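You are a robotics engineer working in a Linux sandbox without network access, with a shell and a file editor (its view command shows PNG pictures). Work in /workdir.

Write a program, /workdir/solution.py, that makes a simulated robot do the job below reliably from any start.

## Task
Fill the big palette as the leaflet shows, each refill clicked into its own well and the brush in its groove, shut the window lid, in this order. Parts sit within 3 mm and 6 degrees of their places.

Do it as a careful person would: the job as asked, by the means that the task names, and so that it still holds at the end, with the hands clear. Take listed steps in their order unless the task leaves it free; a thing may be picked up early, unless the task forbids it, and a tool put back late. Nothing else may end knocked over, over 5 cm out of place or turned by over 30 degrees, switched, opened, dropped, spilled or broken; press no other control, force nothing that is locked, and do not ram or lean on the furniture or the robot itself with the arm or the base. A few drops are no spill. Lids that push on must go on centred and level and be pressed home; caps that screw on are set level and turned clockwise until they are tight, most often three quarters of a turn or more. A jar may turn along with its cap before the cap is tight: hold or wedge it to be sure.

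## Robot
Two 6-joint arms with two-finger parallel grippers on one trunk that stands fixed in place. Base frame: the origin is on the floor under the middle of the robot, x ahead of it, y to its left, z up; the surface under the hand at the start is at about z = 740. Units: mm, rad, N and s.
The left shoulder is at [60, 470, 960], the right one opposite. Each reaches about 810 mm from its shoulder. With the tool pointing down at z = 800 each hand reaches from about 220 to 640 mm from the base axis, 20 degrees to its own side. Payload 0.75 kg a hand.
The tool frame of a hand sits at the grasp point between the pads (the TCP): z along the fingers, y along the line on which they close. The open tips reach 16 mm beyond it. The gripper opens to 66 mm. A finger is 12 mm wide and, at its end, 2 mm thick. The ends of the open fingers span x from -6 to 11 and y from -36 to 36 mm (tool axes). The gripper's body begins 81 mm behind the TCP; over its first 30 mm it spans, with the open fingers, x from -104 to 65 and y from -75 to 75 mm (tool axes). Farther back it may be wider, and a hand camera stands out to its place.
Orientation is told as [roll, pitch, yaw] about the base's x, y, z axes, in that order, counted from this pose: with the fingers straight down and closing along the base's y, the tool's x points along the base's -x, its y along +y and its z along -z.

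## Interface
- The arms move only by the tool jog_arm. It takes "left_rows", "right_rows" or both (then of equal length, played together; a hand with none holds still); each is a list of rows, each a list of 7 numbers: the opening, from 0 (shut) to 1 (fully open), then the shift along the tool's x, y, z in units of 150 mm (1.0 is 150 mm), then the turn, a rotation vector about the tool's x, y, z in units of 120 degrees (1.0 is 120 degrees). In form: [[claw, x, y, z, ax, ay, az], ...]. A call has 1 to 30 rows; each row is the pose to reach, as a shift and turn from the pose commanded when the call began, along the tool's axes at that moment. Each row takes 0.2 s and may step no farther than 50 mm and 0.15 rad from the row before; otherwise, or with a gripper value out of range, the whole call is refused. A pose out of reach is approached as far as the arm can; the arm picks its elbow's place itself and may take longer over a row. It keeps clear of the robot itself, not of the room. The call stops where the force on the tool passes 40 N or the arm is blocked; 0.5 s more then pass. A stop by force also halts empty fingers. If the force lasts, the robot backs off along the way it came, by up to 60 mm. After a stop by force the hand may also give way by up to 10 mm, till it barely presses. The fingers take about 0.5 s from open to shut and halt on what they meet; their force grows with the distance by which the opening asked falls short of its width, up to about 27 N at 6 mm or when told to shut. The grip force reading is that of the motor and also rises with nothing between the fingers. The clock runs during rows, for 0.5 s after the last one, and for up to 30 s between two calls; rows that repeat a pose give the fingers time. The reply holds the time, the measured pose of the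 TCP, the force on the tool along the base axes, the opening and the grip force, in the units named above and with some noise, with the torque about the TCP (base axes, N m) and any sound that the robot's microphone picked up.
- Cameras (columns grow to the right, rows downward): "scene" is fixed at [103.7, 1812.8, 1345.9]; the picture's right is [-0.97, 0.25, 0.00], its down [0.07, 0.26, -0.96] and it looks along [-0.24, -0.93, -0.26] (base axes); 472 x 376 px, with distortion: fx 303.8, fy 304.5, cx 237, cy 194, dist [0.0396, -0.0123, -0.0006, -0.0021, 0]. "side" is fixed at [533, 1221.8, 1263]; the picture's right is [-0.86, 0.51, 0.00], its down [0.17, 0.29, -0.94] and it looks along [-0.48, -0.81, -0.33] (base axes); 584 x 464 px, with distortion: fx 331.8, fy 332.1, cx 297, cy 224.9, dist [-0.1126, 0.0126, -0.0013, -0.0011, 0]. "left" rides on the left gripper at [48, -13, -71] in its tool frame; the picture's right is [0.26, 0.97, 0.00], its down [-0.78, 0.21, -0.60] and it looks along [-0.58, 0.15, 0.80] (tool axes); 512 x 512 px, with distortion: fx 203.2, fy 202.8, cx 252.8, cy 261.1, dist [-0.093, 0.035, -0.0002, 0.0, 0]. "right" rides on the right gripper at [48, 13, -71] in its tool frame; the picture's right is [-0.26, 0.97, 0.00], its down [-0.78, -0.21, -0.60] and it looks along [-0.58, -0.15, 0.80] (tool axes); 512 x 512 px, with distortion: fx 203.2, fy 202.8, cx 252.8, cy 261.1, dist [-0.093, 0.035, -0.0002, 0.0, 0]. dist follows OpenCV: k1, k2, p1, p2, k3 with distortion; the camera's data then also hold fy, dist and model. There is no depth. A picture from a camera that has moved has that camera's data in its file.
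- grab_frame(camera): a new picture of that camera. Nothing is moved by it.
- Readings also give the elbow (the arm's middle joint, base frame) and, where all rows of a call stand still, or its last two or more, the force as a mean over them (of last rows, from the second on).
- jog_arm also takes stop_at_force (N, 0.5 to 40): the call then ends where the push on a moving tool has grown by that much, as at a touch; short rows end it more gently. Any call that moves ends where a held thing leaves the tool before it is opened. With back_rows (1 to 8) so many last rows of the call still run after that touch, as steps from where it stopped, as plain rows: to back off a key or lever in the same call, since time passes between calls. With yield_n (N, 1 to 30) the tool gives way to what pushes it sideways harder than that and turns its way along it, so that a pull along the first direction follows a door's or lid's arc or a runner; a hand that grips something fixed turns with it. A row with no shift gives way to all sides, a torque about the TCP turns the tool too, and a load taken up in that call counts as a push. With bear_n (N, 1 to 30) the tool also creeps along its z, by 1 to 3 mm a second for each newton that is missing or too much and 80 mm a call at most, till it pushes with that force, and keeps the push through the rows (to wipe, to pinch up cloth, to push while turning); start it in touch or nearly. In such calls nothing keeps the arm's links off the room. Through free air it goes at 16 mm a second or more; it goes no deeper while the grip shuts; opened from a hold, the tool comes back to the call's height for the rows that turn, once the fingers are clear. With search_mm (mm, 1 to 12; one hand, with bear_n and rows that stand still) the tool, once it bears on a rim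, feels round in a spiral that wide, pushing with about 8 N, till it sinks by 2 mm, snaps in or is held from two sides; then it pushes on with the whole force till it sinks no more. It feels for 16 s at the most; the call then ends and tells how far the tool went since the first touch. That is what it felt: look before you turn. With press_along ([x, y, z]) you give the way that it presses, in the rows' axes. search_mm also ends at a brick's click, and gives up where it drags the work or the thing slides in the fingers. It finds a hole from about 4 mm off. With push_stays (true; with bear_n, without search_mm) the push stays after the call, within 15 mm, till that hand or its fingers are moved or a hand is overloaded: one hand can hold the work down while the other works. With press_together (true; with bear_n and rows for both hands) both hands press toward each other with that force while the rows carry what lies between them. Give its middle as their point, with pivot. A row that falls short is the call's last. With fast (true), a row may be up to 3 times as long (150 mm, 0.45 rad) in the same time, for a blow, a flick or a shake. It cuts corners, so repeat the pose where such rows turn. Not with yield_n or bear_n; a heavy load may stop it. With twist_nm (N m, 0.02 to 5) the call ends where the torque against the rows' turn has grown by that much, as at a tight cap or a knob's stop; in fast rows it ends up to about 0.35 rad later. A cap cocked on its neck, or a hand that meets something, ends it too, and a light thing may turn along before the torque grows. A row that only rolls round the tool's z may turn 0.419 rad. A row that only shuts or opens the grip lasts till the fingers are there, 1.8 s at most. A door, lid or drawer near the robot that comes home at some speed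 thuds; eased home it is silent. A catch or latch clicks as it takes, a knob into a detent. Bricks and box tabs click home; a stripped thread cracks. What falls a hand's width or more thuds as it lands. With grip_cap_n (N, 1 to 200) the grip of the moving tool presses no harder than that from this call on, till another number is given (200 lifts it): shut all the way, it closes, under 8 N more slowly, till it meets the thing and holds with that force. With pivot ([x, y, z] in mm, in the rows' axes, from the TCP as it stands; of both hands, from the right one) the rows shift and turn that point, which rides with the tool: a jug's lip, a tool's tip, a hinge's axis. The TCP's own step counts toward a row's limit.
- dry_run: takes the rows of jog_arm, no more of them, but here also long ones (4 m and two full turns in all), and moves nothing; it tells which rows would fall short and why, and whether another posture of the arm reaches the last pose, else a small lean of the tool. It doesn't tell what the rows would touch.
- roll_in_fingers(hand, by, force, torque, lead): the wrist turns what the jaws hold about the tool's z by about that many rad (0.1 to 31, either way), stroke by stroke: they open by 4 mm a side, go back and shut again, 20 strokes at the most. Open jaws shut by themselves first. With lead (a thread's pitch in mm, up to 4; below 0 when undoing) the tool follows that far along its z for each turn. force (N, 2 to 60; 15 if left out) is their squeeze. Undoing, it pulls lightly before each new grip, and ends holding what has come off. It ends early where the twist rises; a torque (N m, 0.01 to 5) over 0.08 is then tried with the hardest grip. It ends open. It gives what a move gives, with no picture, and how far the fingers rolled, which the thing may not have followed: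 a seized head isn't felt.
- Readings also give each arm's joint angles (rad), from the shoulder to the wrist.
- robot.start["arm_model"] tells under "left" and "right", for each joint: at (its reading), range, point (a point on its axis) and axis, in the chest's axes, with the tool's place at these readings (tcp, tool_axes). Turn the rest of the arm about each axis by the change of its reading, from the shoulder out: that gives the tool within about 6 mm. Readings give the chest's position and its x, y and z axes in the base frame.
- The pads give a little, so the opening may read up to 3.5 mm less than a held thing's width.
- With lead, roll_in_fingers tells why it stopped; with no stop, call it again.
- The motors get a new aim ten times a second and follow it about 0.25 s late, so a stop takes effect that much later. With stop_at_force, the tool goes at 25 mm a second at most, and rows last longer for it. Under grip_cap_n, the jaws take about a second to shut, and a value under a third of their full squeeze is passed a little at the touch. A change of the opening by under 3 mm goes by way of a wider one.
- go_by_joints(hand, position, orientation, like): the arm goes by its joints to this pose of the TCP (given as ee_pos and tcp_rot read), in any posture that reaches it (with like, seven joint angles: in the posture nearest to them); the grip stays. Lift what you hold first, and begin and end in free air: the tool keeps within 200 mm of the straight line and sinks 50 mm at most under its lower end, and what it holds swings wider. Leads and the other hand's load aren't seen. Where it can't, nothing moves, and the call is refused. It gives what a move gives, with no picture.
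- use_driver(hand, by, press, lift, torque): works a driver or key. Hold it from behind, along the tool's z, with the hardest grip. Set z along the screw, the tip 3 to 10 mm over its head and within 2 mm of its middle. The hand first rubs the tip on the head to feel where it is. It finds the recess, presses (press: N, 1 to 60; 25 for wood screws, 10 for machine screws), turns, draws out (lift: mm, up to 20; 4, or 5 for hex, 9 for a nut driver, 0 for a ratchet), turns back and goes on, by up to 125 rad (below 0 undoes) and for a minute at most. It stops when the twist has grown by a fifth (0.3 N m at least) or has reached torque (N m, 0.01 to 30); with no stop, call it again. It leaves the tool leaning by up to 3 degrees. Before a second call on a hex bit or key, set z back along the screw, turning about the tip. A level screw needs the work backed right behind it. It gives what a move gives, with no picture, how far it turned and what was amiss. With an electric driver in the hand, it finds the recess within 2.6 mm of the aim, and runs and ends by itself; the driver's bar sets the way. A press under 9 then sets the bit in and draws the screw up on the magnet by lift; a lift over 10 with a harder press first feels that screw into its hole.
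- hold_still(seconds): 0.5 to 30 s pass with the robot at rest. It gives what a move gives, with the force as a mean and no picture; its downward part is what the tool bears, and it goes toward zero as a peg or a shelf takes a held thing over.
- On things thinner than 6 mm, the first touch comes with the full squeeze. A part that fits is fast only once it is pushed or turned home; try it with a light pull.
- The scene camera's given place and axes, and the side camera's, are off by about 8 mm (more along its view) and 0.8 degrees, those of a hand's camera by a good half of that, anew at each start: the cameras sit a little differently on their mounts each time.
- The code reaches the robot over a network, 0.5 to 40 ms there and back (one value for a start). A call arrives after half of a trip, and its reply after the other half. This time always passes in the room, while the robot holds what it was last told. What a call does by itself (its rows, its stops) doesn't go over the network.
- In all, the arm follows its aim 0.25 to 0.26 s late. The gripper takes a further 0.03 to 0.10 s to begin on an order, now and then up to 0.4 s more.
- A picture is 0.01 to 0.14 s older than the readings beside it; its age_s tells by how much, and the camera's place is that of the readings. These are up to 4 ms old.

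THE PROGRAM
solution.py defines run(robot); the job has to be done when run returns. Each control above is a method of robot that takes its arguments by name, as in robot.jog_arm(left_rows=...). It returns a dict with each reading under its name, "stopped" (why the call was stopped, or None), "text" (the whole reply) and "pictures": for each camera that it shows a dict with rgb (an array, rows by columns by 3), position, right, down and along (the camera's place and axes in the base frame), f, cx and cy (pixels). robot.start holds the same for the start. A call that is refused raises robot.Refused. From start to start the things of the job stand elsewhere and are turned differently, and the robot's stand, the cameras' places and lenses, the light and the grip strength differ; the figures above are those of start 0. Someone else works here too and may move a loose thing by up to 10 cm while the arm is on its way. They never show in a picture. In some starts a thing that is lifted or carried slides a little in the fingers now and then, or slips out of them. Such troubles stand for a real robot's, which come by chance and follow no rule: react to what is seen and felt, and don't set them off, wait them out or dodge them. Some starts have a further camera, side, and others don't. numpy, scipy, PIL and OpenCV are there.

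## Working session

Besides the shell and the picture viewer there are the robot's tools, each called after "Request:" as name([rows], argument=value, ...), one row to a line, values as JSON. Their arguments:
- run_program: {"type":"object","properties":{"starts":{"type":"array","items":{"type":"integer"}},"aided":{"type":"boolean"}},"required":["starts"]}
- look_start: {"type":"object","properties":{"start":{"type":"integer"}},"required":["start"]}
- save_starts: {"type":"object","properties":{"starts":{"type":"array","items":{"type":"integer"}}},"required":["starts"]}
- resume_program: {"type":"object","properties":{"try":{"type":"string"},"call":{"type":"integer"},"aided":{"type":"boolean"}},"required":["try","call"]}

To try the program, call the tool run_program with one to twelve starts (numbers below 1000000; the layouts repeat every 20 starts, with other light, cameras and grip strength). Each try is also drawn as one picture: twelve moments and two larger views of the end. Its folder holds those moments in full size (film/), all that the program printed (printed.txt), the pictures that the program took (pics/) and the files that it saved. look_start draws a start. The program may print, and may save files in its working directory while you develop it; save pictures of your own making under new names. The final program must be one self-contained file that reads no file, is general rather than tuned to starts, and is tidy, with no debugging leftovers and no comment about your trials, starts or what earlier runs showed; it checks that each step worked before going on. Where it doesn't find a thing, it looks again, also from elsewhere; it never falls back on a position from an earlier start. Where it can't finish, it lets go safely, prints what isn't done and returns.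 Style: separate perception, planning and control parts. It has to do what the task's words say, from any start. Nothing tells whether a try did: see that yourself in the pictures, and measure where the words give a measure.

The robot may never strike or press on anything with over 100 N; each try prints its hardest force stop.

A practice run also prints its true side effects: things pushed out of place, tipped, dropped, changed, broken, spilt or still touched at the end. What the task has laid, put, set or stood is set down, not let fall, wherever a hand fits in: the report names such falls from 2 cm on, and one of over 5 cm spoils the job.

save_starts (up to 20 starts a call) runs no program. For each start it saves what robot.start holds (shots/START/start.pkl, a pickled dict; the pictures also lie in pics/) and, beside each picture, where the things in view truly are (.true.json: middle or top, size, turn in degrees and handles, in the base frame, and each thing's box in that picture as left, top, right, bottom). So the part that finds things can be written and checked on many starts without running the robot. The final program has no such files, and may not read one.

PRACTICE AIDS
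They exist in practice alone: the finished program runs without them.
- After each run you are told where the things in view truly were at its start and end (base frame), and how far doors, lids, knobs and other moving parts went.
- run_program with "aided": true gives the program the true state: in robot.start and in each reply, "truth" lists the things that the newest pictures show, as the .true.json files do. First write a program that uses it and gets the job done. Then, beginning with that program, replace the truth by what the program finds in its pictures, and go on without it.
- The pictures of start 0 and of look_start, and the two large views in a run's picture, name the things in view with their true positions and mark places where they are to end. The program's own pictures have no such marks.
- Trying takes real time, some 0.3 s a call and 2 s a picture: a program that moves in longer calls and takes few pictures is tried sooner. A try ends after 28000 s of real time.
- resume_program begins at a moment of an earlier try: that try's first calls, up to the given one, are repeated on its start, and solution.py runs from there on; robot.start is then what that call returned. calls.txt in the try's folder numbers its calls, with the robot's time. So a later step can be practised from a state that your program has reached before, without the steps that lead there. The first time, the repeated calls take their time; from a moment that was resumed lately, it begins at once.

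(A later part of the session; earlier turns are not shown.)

Request:
run_program(starts=[0], aided=true)

```text
start 0: the program ran to its end; ended at 52 s after 51 calls; force stops 0; side effects: none; picture: runs/003_start0/film.png
truly, at the start (base frame, mm): pink eye brush middle [375.0, -330.0, 761.0], turned 0.0 degrees; pearl highlighter refill middle [375.0, 172.0, 759.0], turned -90.0 degrees; gold highlighter refill middle [285.0, 105.0, 759.0], turned -90.0 degrees; copper highlighter refill middle [465.0, 172.0, 759.0], turned -90.0 degrees; rose highlighter refill middle [465.0, 105.0, 759.0], turned -90.0 degrees; lilac highlighter refill middle [285.0, 172.0, 759.0], turned -90.0 degrees; bronze highlighter refill middle [375.0, 105.0, 759.0], turned -90.0 degrees; ivory eyeshadow refill middle [375.0, -272.0, 759.0], turned 90.0 degrees; peach eyeshadow refill middle [409.0, -212.0, 759.0], turned 90.0 degrees; cherry eyeshadow refill middle [443.0, -272.0, 759.0], turned 90.0 degrees; plum eyeshadow refill middle [273.0, -212.0, 759.0], turned 90.0 degrees; navy eyeshadow refill middle [307.0, -272.0, 759.0], turned 90.0 degrees; moss eyeshadow refill middle [477.0, -212.0, 759.0], turned 90.0 degrees; charcoal eyeshadow refill middle [341.0, -212.0, 759.0], turned 90.0 degrees; window lid middle [445.0, -60.0, 750.0], turned to 180.0 degrees (shut 0.0, open 180.0); big refill palette middle [307.0, -60.0, 754.0], turned -90.0 degrees
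truly, at the end (base frame, mm): pink eye brush middle [375.0, -330.0, 761.0], turned 0.0 degrees; pearl highlighter refill middle [375.0, 172.0, 759.0], turned -90.0 degrees; gold highlighter refill middle [285.0, 105.0, 759.0], turned -90.0 degrees; copper highlighter refill middle [465.0, 172.0, 759.0], turned -90.0 degrees; rose highlighter refill middle [465.0, 105.0, 759.0], turned -90.0 degrees; lilac highlighter refill middle [285.0, 172.0, 759.0], turned -90.0 degrees; bronze highlighter refill middle [375.0, 105.0, 759.0], turned -90.0 degrees; ivory eyeshadow refill middle [375.0, -272.0, 759.0], turned 90.0 degrees; peach eyeshadow refill middle [409.0, -212.0, 759.0], turned 90.0 degrees; cherry eyeshadow refill middle [443.0, -272.0, 759.0], turned 90.0 degrees; plum eyeshadow refill middle [273.0, -212.0, 759.0], turned 90.0 degrees; navy eyeshadow refill middle [307.0, -272.0, 759.0], turned 90.0 degrees; moss eyeshadow refill middle [477.0, -212.0, 759.0], turned 90.0 degrees; charcoal eyeshadow refill middle [341.0, -212.0, 759.0], turned 90.0 degrees; window lid middle [445.0, -60.0, 750.0], turned to 180.0 degrees (shut 0.0, open 180.0); beige work board middle [375.0, -60.0, 750.0], turned -90.0 degrees
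truly, parts that move: window lid turns from 0 (shut) to 180 (open) degrees: 180 at the start, 180 to 180 on the way, 180 at the end
0 None []
right t 15.2 cmd [ 300. -100.  850.] err [ 3.3 -1.6 -6.1] [-1.2  -0.11 -0.5 ] F [5.7, 9.5, -3.4] w 66.2 0.0 None []
right t 16.4 cmd [300. -60. 800.] err [ 3.3 -4.2  0.7] [-0.63 -0.29 -0.1 ] F [-3.8, -8.3, 2.5] w 66.2 0.0 None []
right t 17.6 cmd [ 290. -130.  790.] err [ 2.1  0.3 -6.9] [-1.03  0.12 -0.22] F [4.7, 7.1, -5.2] w 66.2 0.1 None []
right t 18.8 cmd [ 355. -130.  790.] err [ 0.9 -2.7  0.6] [-0.29 -0.4  -0.22] F [-6.6, -6.0, 0.8] w 66.2 0.0 None []
right t 20.4 cmd [ 470. -130.  810.] err [ 1.  -2.9  0.1] [-0.4  -0.17 -0.27] F [-10.6, -7.7, 1.9] w 66.2 0.1 None []
right t 22.2 cmd [ 375. -240.  810.] err [ 2.6  0.7 -5.5] [-0.46  0.29 -0.1 ] F [6.2, 5.4, -5.3] w 66.2 0.1 None []
right t 25.6 cmd [ 375. -330.  810.] err [ 0.6  2.6 -1.9] [-0.17  0.29  0.8 ] F [7.7, 3.3, -4.0] w 66.2 0.0 None []
right t 29.0 cmd [ 375. -330.  800.] err [3.6 3.2 4.8] [ 0.4  -0.8  -0.28] F [0.7, 2.0, 3.2] w 66.2 0.2 None []
dict_keys(['stopped', 'text', 'taken', 'truth', 'pictures']) taken
right t 30.6 cmd [ 375. -300.  900.] err [-0.7 -4.  -5.7] [-0.4   0.69 -0.22] F [0.8, -0.8, -5.0] w 66.2 0.1 None []
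right t 31.9 cmd [ 375. -300.  900.] err [-0.7 -3.9 -4.9] [-0.4   0.63 -0.22] F [1.2, -0.2, -4.7] w 66.2 0.1 None []
right t 33.5 cmd [ 375. -300.  900.] err [-0.1 -3.8 -4.5] [-0.4   0.63 -0.22] F [1.8, -0.6, -4.6] w 49.9 0.1 None []
right t 34.9 cmd [ 375. -300.  900.] err [ 0.1 -3.6 -4.2] [-0.4   0.63 -0.22] F [0.6, 0.6, -4.5] w 25.7 0.1 None []
right t 36.3 cmd [ 375. -300.  900.] err [ 0.1 -3.5 -3.7] [-0.4   0.52 -0.22] F [2.4, 0.4, -3.6] w 12.1 0.0 None []
right t 37.7 cmd [ 375. -300.  900.] err [ 0.4 -3.2 -3.5] [-0.29  0.4  -0.16] F [2.3, 2.1, -1.3] w 0.1 21.2 None []
left t 39.7 cmd [330. 130. 850.] err [-0.5  2.8  4.6] [-0.17  0.11 -0.01] F [-5.3, 6.8, 1.0] w 66.1 0.0 None []
left t 40.9 cmd [375. 130. 800.] err [-4.1 -0.8  5.1] [-0.17  0.11 -0.13] F [-7.4, 6.6, 1.9] w 66.1 0.0 None []
left t 42.7 cmd [280.  30. 820.] err [3.2 3.2 3.4] [-0.17 -0.23 -0.3 ] F [-4.8, 10.0, 1.8] w 66.1 0.0 None []
left t 44.5 cmd [375. -20. 900.] err [-0.3  2.1  1.6] [ 0.48 -0.1  -0.02] F [-7.2, 8.1, 0.5] w 66.1 0.0 None []
right t 46.2 cmd [ 375. -170.  890.] err [ 2.9 -2.4 -0.7] [-0.29 -0.11  0.07] F [-5.6, -6.9, -0.8] w 0.1 21.5 None []
right t 49.8 cmd [ 375. -170.  890.] err [ 1.4 -2.  -0.9] [-0.63  0.11  0.29] F [-2.9, -3.1, 0.3] w 0.1 21.1 None []
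right t 51.6 cmd [ 375. -170.  890.] err [ 1.7 -1.8 -0.4] [-0.57 -0.    0.11] F [-5.4, -5.4, -0.6] w 65.9 0.1 None []
```

```bash
cd /workdir; ls runs/003_start0 runs/003_start0/pics | head -40; head -40 runs/003_start0/printed.txt; head -5 runs/003_start0/calls.txt; python3 -c "
import pickle
L=pickle.load(open('runs/003_start0/log.pkl','rb'))
print(L[0][4].keys())
for l in L:
  if l[0]=='pic': print(l[3]['taken'], l[3].keys(), {k:v for k,v in l[3]['pictures']['right'].items() if k!='rgb'}); print(l[3]['truth'][:2]); break
"
```

```text
runs/003_start0:
calls.txt
film
film.png
log.pkl
pics
printed.txt
solution.py

runs/003_start0/pics:
000_left.json
000_left.png
000_right.json
000_right.png
000_scene.json
000_scene.png
000_side.json
000_side.png
004_right.json
004_right.png
006_right.json
006_right.png
008_right.json
008_right.png
010_right.json
010_right.png
013_right.json
013_right.png
015_right.json
015_right.png
017_right.json
017_right.png
020_right.json
020_right.png
022_right.json
022_right.png
024_right.json
024_right.png
026_right.json
026_right.png
left t 3.4 cmd [300. 250. 950.] err [-0.7 -2.2 -0.2] [-0.4 -0.   0.1] F [4.6, -7.8, 0.4] w 66.1 0.0 None []
t: 3.4
left_ee_pos: [299.3, 247.8, 949.8]
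left_tcp_rot: [0.0, -0.007, -1.569]
left_wrist_force: [4.6, -7.8, 0.4]
left_ft_torque: [0.12, 0.04, 0.07]
left_grip_width: 66.1
left_grasp_force: 0.0
left_joint angles: [0.745, -0.038, 0.0, 1.995, 0.005, 1.183, -0.826]
left_elbow: [93.5, 437.8, 1263.0]
right_ee_pos: [399.0, -310.7, 1034.1]
right_tcp_rot: [-0.005, 0.015, 0.002]
right_wrist_force: [3.3, 1.6, 1.4]
right_ft_torque: [-0.08, 0.08, -0.01]
right_grip_width: 66.2
right_grasp_force: 0.0
right_joint angles: [0.438, 0.065, 0.0, 1.58, 0.003, 1.515, 0.435]
right_elbow: [131.4, -437.1, 1254.6]
left joints allow a turn about the tool's z of: [2.094, -3.84]
chest position: [-0.2, 0.1, 959.9]
chest axes: [[1.0, 0.0, 0.0], [0.0, 1.0, 0.0], [0.0, 0.0, 1.0]]
right t 5.5 cmd [ 330. -200.  900.] err [ 2.9 -1.3  3.3] [ 0.   -0.4   0.11] F [0.9, -1.5, 3.3] w 66.2 0.0 None []
right t 7.3 cmd [330. -60. 880.] err [ 2.1 -1.7 -0.1] [-0.69 -0.12  0.11] F [-5.8, -8.7, 0.4] w 66.2 0.0 None []
right t 8.5 cmd [300. -60. 830.] err [ 5.3 -0.9  2.6] [-0.12 -0.63 -0.12] F [1.0, 1.1, 2.8] w 66.2 0.0 None []
right t 9.9 cmd [300. -60. 880.] err [ 3.1 -2.5 -1.2] [-0.57 -0.82  0.03] F [-7.9, -8.8, 0.3] w 66.2 0.0 None []
right t 11.7 cmd [430. -60. 850.] err [-2.3 -0.8  0.8] [-0.52  0.4   0.12] F [-10.0, -9.6, 0.1] w 66.2 0.0 None []
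right t 15.2 cmd [ 300. -100.  850.] err [ 3.3 -1.6 -6.1] [-1.2  -0.11 -0.5 ] F [5.7, 9.5, -3.4] w 66.2 0.0 None []
right t 16.4 cmd [300. -60. 800.] err [ 3.3 -4.2  0.7] [-0.63 -0.29 -0.1 ] F [-3.8, -8.3, 2.5] w 66.2 0.0 None []
right t 17.6 cmd [ 290. -130.  790.] err [ 2.1  0.3 -6.9] [-1.03  0.12 -0.22] F [4.7, 7.1, -5.2] w 66.2 0.1 None []
right t 18.8 cmd [ 355. -130.  790.] err [ 0.9 -2.7  0.6] [-0.29 -0.4  -0.22] F [-6.6, -6.0, 0.8] w 66.2 0.0 None []
right t 20.4 cmd [ 470. -130.  810.] err [ 1.  -2.9  0.1] [-0.4  -0.17 -0.27] F [-10.6, -7.7, 1.9] w 66.2 0.1 None []
right t 22.2 cmd [ 375. -240.  810.] err [ 2.6  0.7 -5.5] [-0.46  0.29 -0.1 ] F [6.2, 5.4, -5.3] w 66.2 0.1 None []
right t 25.6 cmd [ 375. -330.  810.] err [ 0.6  2.6 -1.9] [-0.17  0.29  0.8 ] F [7.7, 3.3, -4.0] w 66.2 0.0 None []
right t 29.0 cmd [ 375. -330.  800.] err [3.6 3.2 4.8] [ 0.4  -0.8  -0.28] F [0.7, 2.0, 3.2] w 66.2 0.2 None []
dict_keys(['stopped', 'text', 'taken', 'truth', 'pictures']) taken
right t 30.6 cmd [ 375. -300.  900.] err [-0.7 -4.  -5.7] [-0.4   0.69 -0.22] F [0.8, -0.8, -5.0] w 66.2 0.1 None []
right t 31.9 cmd [ 375. -300.  900.] err [-0.7 -3.9 -4.9] [-0.4   0.63 -0.22] F [1.2, -0.2, -4.7] w 66.2 0.1 None []
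right t 33.5 cmd [ 375. -300.  900.] err [-0.1 -3.8 -4.5] [-0.4   0.63 -0.22] F [1.8, -0.6, -4.6] w 49.9 0.1 None []
right t 34.9 cmd [ 375. -300.  900.] err [ 0.1 -3.6 -4.2] [-0.4   0.63 -0.22] F [0.6, 0.6, -4.5] w 25.7 0.1 None []
right t 36.3 cmd [ 375. -300.  900.] err [ 0.1 -3.5 -3.7] [-0.4   0.52 -0.22] F [2.4, 0.4, -3.6] w 12.1 0.0 None []
1 3.4 s jog_arm
2 5.5 s jog_arm
3 5.6 s grab_frame
4 7.3 s jog_arm
5 7.4 s grab_frame
dict_keys(['stopped', 'text', 't', 'left_ee_pos', 'left_tcp_rot', 'left_wrist_force', 'left_ft_torque', 'left_grip_width', 'left_grasp_force', 'left_joint angles', 'left_elbow', 'right_ee_pos', 'right_tcp_rot', 'right_wrist_force', 'right_ft_torque', 'right_grip_width', 'right_grasp_force', 'right_joint angles', 'right_elbow', "left joints allow a turn about the tool's z of", 'chest position', 'chest axes', 'truth'])
 dict_keys(['stopped', 'text', 'taken', 'truth', 'pictures']) {'position': array([ 285.1, -186.7,  973.4]), 'right': array([2.528e-01, 9.675e-01, 7.000e-04]), 'down': array([ 0.7722, -0.2022,  0.6024]), 'along': array([ 0.5829, -0.1518, -0.7982]), 'f': 203.2, 'cx': 252.8, 'cy': 261.1, 'fy': 202.8, 'dist': array([-0.093 ,  0.035 , -0.0002,  0.    ,  0.    ]), 'model': 'radial', 'age_s': 0.036}
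[{'name': 'pink eye brush', 'centre': [375.0, -330.0, 761.0], 'size': [140.0, 12.0, 12.0], 'yaw': 0.0, 'tilt': 0, 'foot_top_z': [755.0, 767.0]}, {'name': 'pearl highlighter refill', 'centre': [375.0, 172.0, 759.0], 'size': [28.0, 49.0, 8.0], 'yaw': -90.0, 'tilt': 0, 'foot_top_z': [755.0, 763.0]}]
```

```bash
cd /workdir; cat > dev/mont.py <<'EOF'
import sys,glob,cv2,numpy as np
def mont(ims,out,cols=3,scale=1.0,labels=None):
    t=[]
    for i,im in enumerate(ims):
        im=cv2.resize(im,None,fx=scale,fy=scale,interpolation=cv2.INTER_CUBIC if scale>1 else cv2.INTER_AREA)
        if labels: cv2.putText(im,str(labels[i]),(4,16),0,0.5,(0,255,255),1)
        t.append(im)
    H=max(i.shape[0] for i in t);W=max(i.shape[1] for i in t)
    t=[np.pad(i,((0,H-i.shape[0]),(0,W-i.shape[1]),(0,0))) for i in t]
    while len(t)%cols: t.append(t[0]*0)
    cv2.imwrite(out,np.vstack([np.hstack(t[i:i+cols]) for i in range(0,len(t),cols)]))
def gam(im,g=0.6): return (255*(im/255.)**g).astype(np.uint8)
EOF
python3 -c "
import sys;sys.path.insert(0,'dev')
from mont import *
import pickle
L=[l for l in pickle.load(open('runs/003_start0/log.pkl','rb')) if l[0]=='pic']
ims=[gam(l[3]['pictures'][l[1]]['rgb'][...,::-1].copy(),0.7) for l in L]
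print(len(ims))
mont(ims[:12],'v/a.png',4,1,list(range(12)))
mont(ims[12:],'v/b.png',4,1,list(range(12,24)))
"
```

```text
24
```

View /workdir/v/a.png

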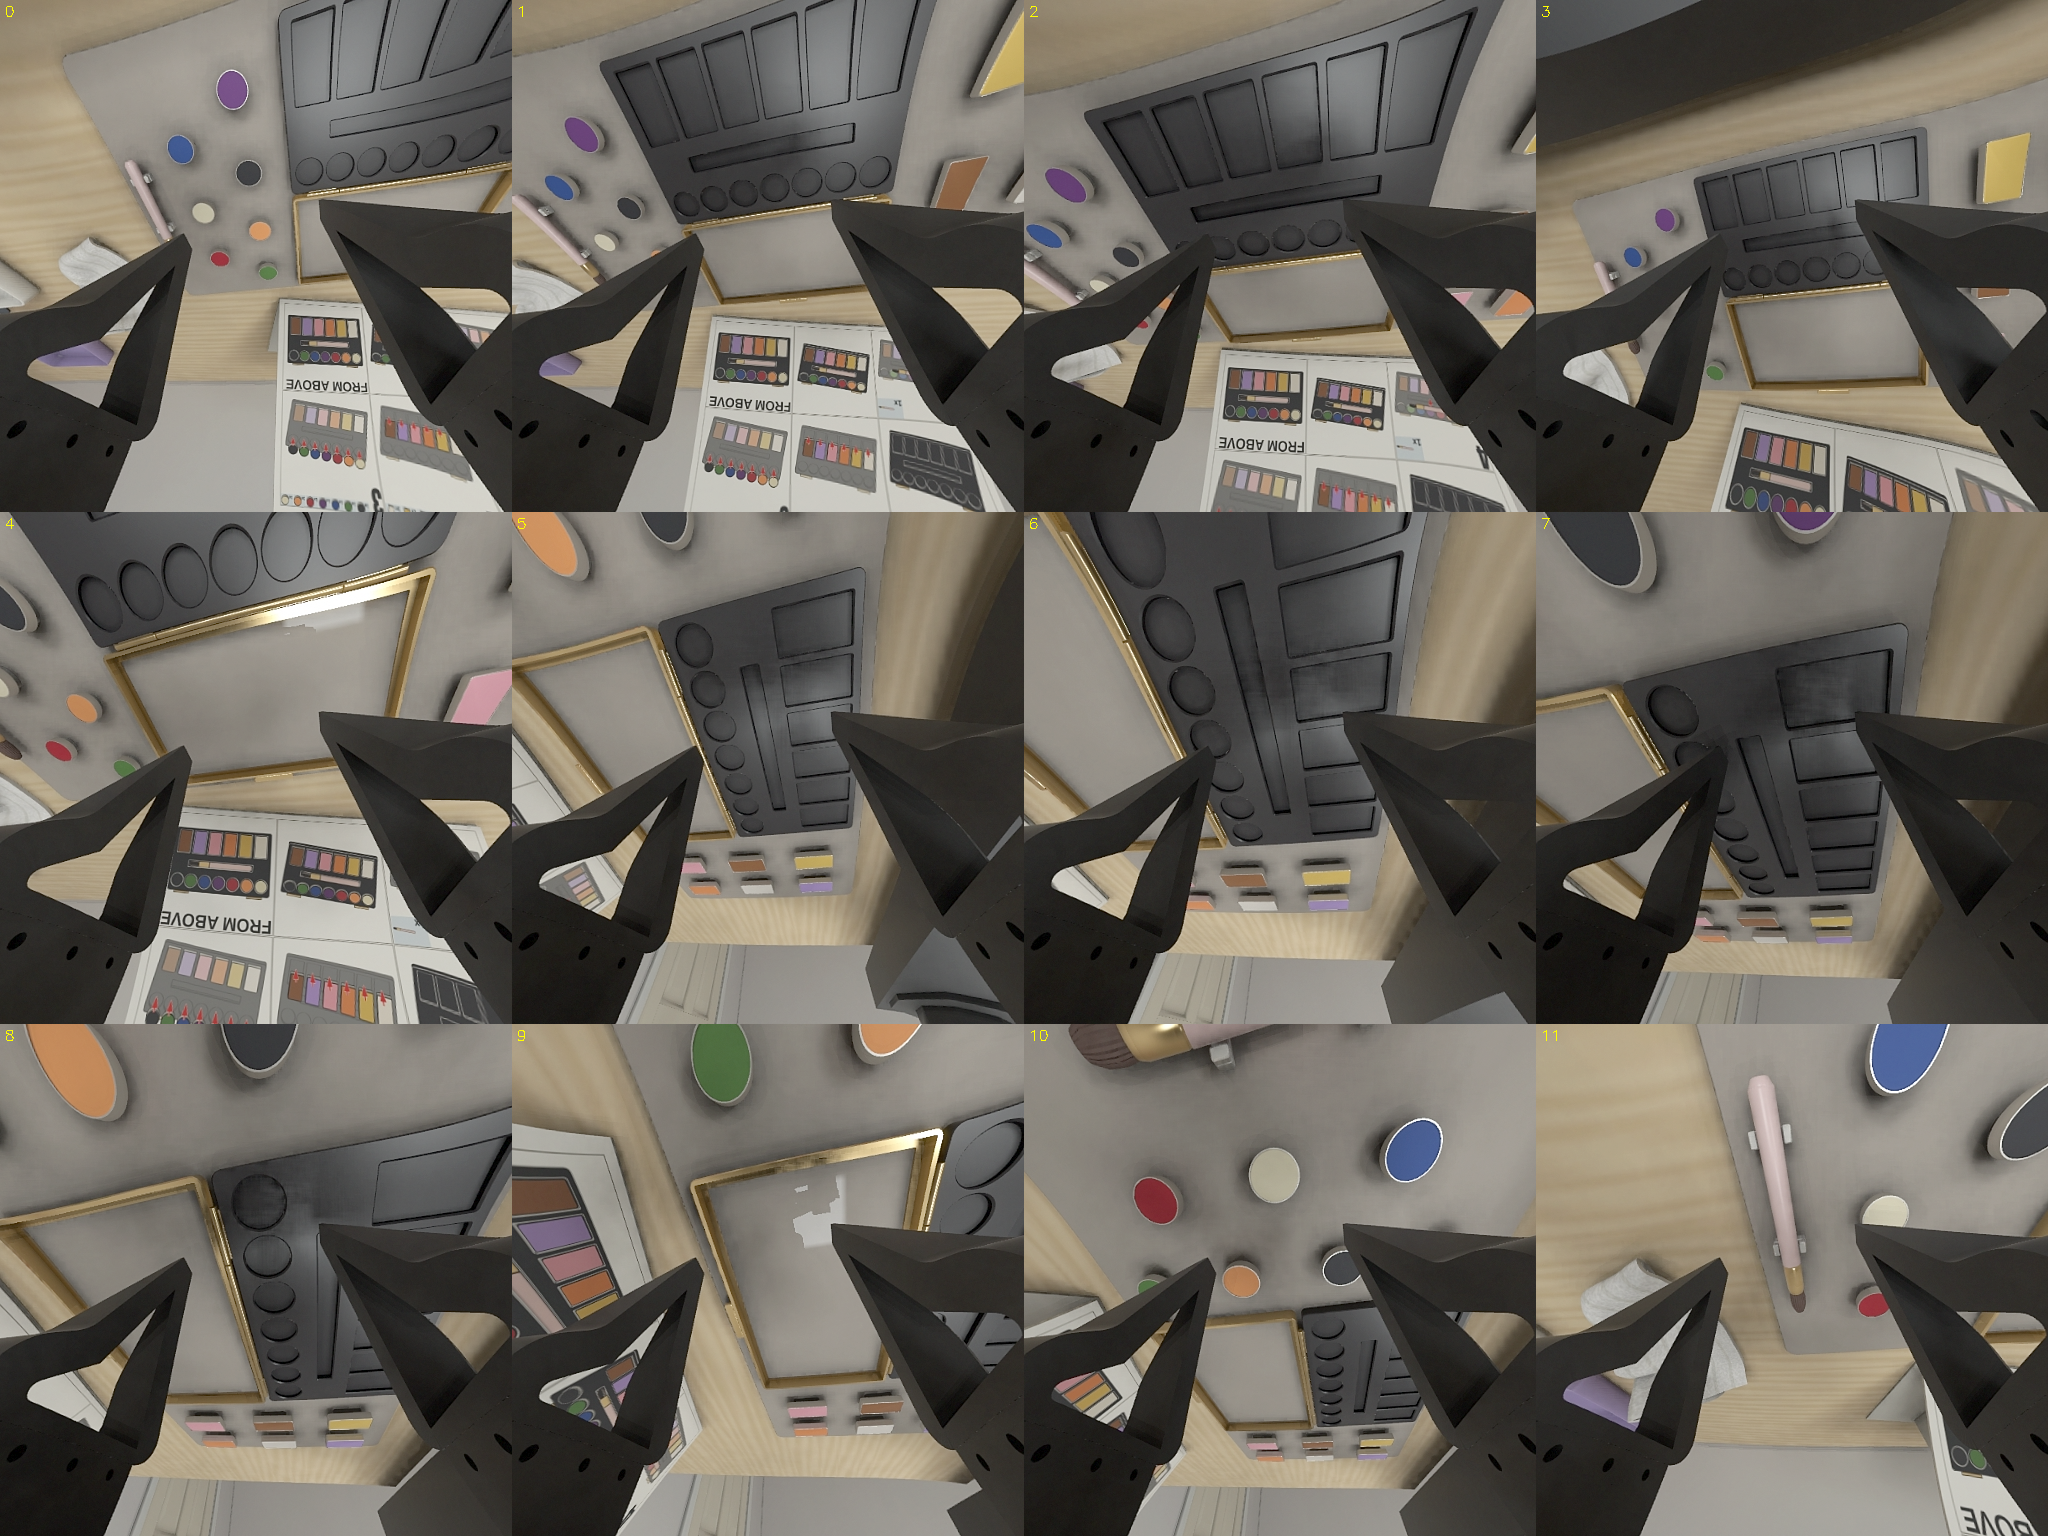

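View /workdir/v/b.png

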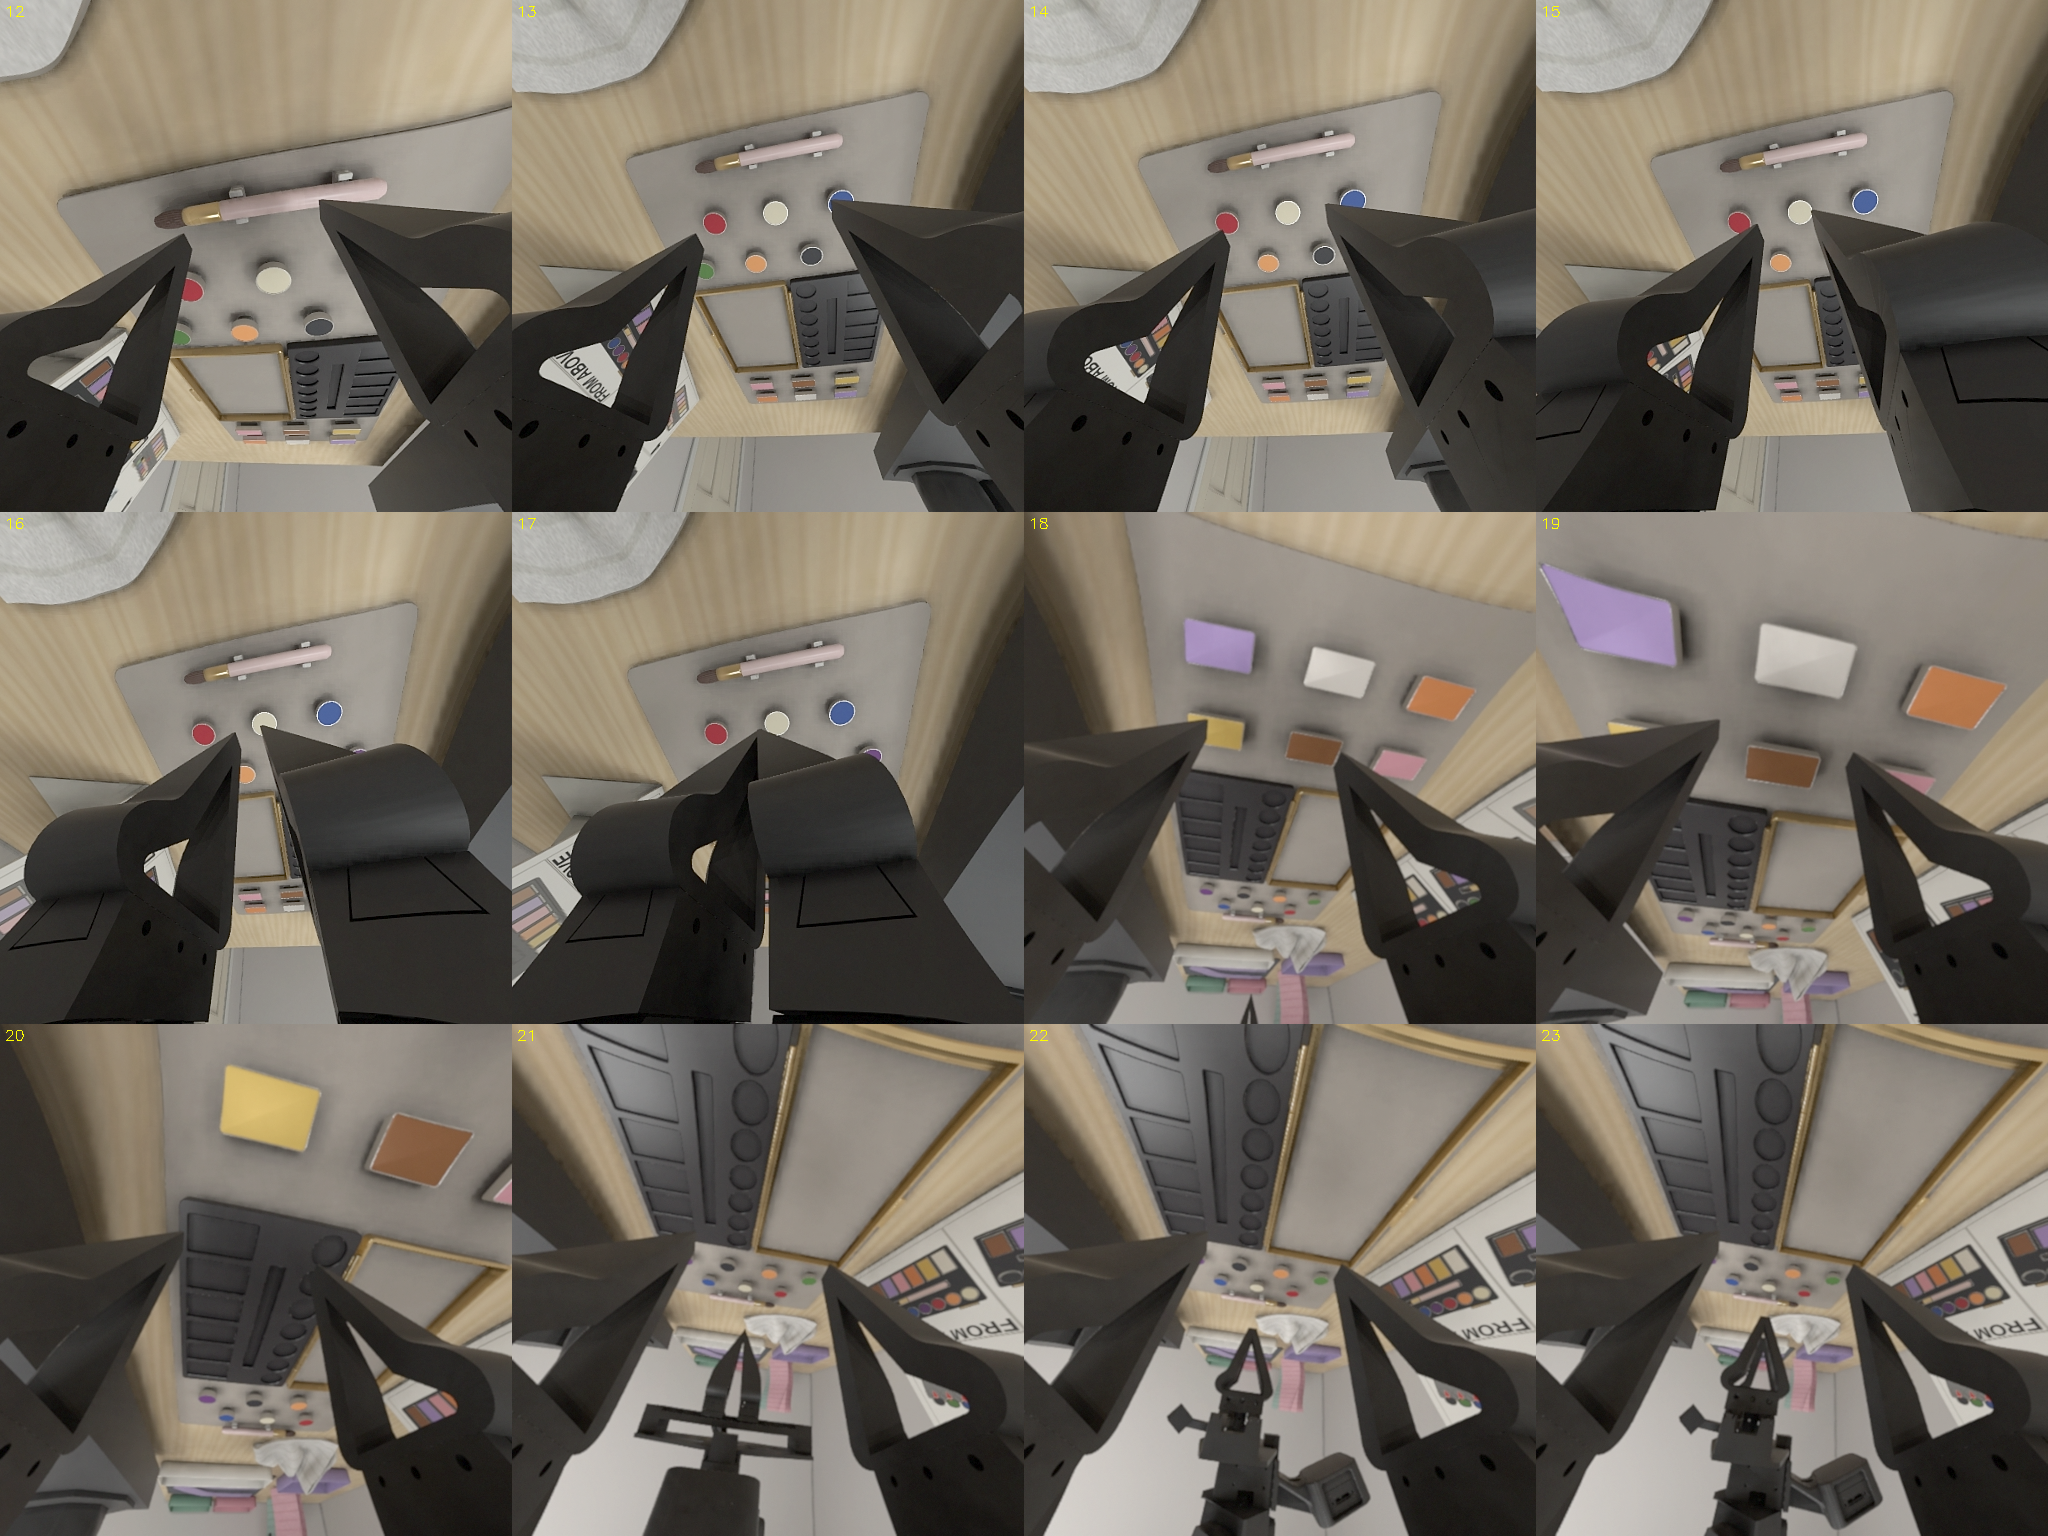

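```bash
cd /workdir; python3 -c "
import sys;sys.path.insert(0,'dev')
from mont import *
import pickle
L=[l for l in pickle.load(open('runs/003_start0/log.pkl','rb')) if l[0]=='pic']
ims=[gam(l[3]['pictures'][l[1]]['rgb'][...,::-1].copy(),0.6) for l in L]
mont([ims[7][0:300,60:400],ims[4][0:300,60:400],ims[9][100:400,100:440],ims[19][50:350,100:440],ims[12][100:400,100:440],ims[22][212:512,100:440]],'v/a.png',3,2)
"
```

```text
(no output)
```

View /workdir/v/a.png

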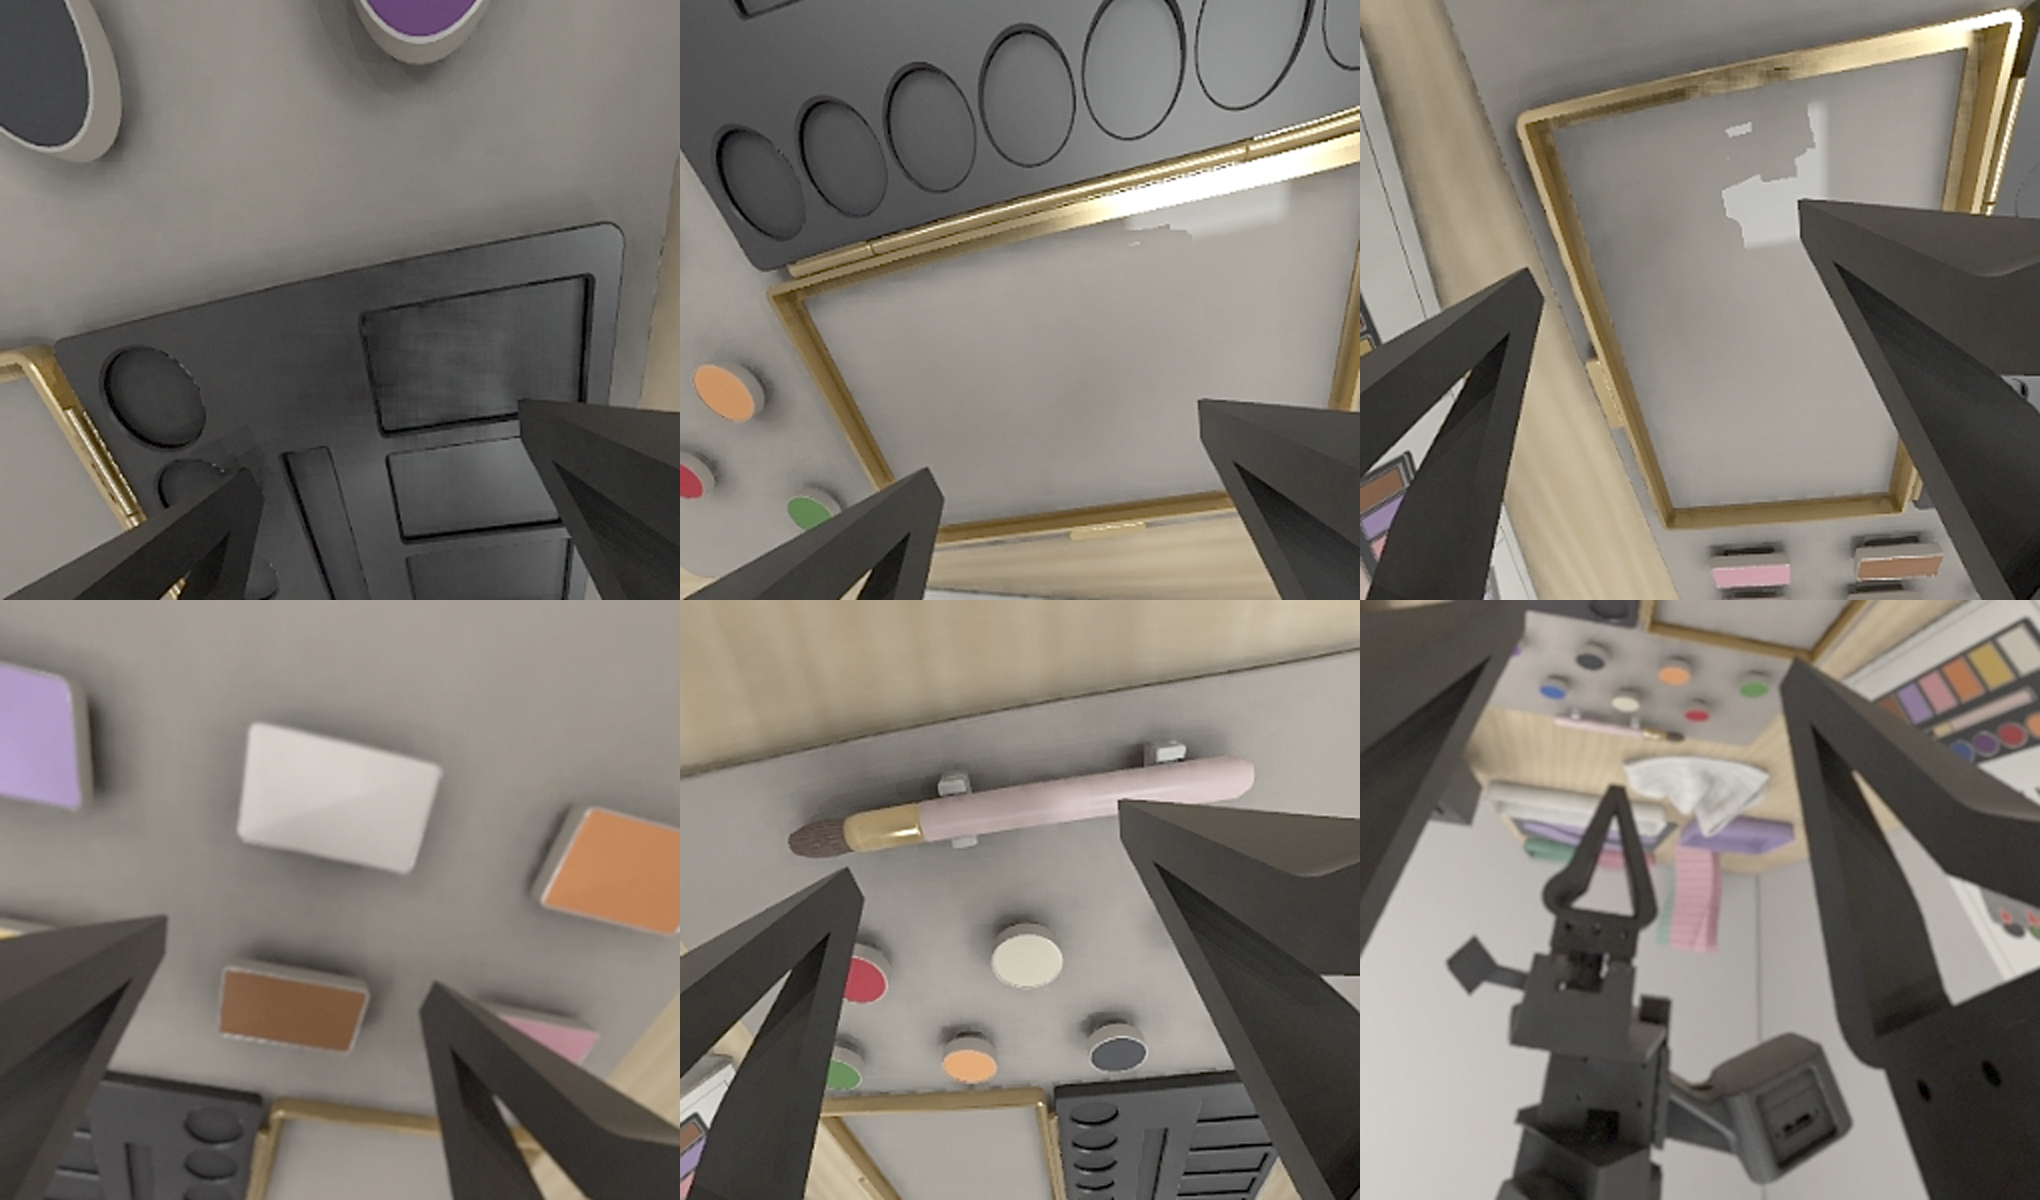

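```bash
cd /workdir; cat > dev/geo.py <<'EOF'
import numpy as np, cv2, pickle
from scipy.spatial.transform import Rotation as Rot
from scipy.optimize import least_squares
from scipy.ndimage import map_coordinates
np.set_printoptions(precision=2, suppress=True, linewidth=200)
class Cam:
    def __init__(s,pic,p=None,R=None):
        s.pic=pic
        s.p=np.array(pic['position'],float) if p is None else p
        if R is None:
            R=np.array([pic['right'],pic['down'],pic['along']],float).T
            u,_,vt=np.linalg.svd(R);R=u@vt
        s.R=R
    def moved(s,x): return Cam(s.pic,s.p+x[:3],Rot.from_rotvec(x[3:]).as_matrix()@s.R)
    def proj(s,P):
        c=(np.asarray(P,float)-s.p)@s.R; z=np.maximum(c[...,2],1e-3)
        x=c[...,0]/z;y=c[...,1]/z;r2=np.minimum(x*x+y*y,9)
        k1,k2,p1,p2,k3=s.pic['dist']
        g=1+r2*(k1+r2*(k2+r2*k3))
        return np.stack([(x*g+2*p1*x*y+p2*(r2+2*x*x))*s.pic['f']+s.pic['cx'],(y*g+p1*(r2+2*y*y)+2*p2*x*y)*s.pic['fy']+s.pic['cy']],-1)
    def ray(s,uv):
        K=np.array([[s.pic['f'],0,s.pic['cx']],[0,s.pic['fy'],s.pic['cy']],[0,0,1]])
        n=cv2.undistortPointsIter(np.asarray(uv,float).reshape(-1,1,2),K,np.array(s.pic['dist'],float),None,None,(3,50,1e-9)).reshape(-1,2)
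        return np.c_[n,np.ones(len(n))]@s.R.T
    def hit(s,uv,z):
        d=s.ray(uv);return s.p+d*((z-s.p[2])/d[:,2])[:,None]
def rectify(cam,img,x0,x1,y0,y1,z,ppm):
    # row: x from x1 down to x0 ; col: y from y1 down to y0
    xs=x1-np.arange(int((x1-x0)*ppm))/ppm; ys=y1-np.arange(int((y1-y0)*ppm))/ppm
    X,Y=np.meshgrid(xs,ys,indexing='ij')
    uv=cam.proj(np.stack([X,Y,np.full_like(X,z)],-1)).astype(np.float32)
    return cv2.remap(img,uv[...,0],uv[...,1],cv2.INTER_CUBIC)
def pics(run): return [l for l in pickle.load(open(run+'/log.pkl','rb')) if l[0]=='pic']
def boxcam(l):
    pic=l[3]['pictures'][l[1]];c=Cam(pic)
    obs=[]
    for t in l[3]['truth']:
        if 'box' in t and 'refill' in t['name'] and 'palette' not in t['name']:
            b=np.array(t['box'])
            if b.min()<0 or b.max()>512: continue
            sx,sy,sz=t['size'];a=np.radians(t['yaw'])
            C=np.array([[i*sx/2,j*sy/2,k*sz/2] for i in(-1,1) for j in (-1,1) for k in (-1,1)])
            if 'eyes' in t['name']:
                an=np.linspace(0,6.283,60);C=np.array([[13*np.cos(q),13*np.sin(q),k*4] for q in an for k in(-1,1)])
            obs.append((C@Rot.from_euler('z',a).as_matrix().T+t['centre'],b))
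    def f(x):
        cc=c.moved(x);r=[]
        for P,b in obs:
            uv=cc.proj(P);r+=list(np.r_[uv.min(0),uv.max(0)]-b)
        return np.r_[r,x[:3]*0.02,x[3:]*2]
    r=least_squares(f,np.zeros(6),loss='soft_l1',x_scale=[1,1,1,.01,.01,.01])
    return c.moved(r.x),r.x,np.median(np.abs(r.fun)),len(obs)
EOF
python3 -c "
import sys;sys.path.insert(0,'dev')
from mont import *
from geo import *
L=pics('runs/003_start0')
out=[]
for i,l in enumerate(L):
    c,x,e,n=boxcam(l);print(i,x[:3],np.degrees(x[3:]),e,n)
    if i in (1,2,3,5): out.append(rectify(c,gam(c.pic['rgb'][...,::-1].copy()),220,400,-190,70,760,3.5))
mont(out,'v/a.png',2)
"
```

```text
0 [0. 0. 0.] [0. 0. 0.] 0.0 0
1 [0. 0. 0.] [0. 0. 0.] 0.0 0
2 [0. 0. 0.] [0. 0. 0.] 0.0 0
3 [0. 0. 0.] [0. 0. 0.] 0.0 0
4 [0. 0. 0.] [0. 0. 0.] 0.0 0
5 [0. 0. 0.] [0. 0. 0.] 0.0 0
6 [0. 0. 0.] [0. 0. 0.] 0.0 0
7 [0. 0. 0.] [0. 0. 0.] 0.0 0
8 [0. 0. 0.] [0. 0. 0.] 0.0 0
9 [0. 0. 0.] [0. 0. 0.] 0.0 0
10 [0. 0. 0.] [0. 0. 0.] 0.0 0
11 [0. 0. 0.] [0. 0. 0.] 0.0 0
12 [0. 0. 0.] [0. 0. 0.] 0.0 0
13 [0. 0. 0.] [0. 0. 0.] 0.0 0
14 [0. 0. 0.] [0. 0. 0.] 0.0 0
15 [0. 0. 0.] [0. 0. 0.] 0.0 0
16 [0. 0. 0.] [0. 0. 0.] 0.0 0
17 [0. 0. 0.] [0. 0. 0.] 0.0 0
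18 [0. 0. 0.] [0. 0. 0.] 0.0 0
19 [0. 0. 0.] [0. 0. 0.] 0.0 0
20 [0. 0. 0.] [0. 0. 0.] 0.0 0
21 [0. 0. 0.] [0. 0. 0.] 0.0 0
22 [0. 0. 0.] [0. 0. 0.] 0.0 0
23 [0. 0. 0.] [0. 0. 0.] 0.0 0
```

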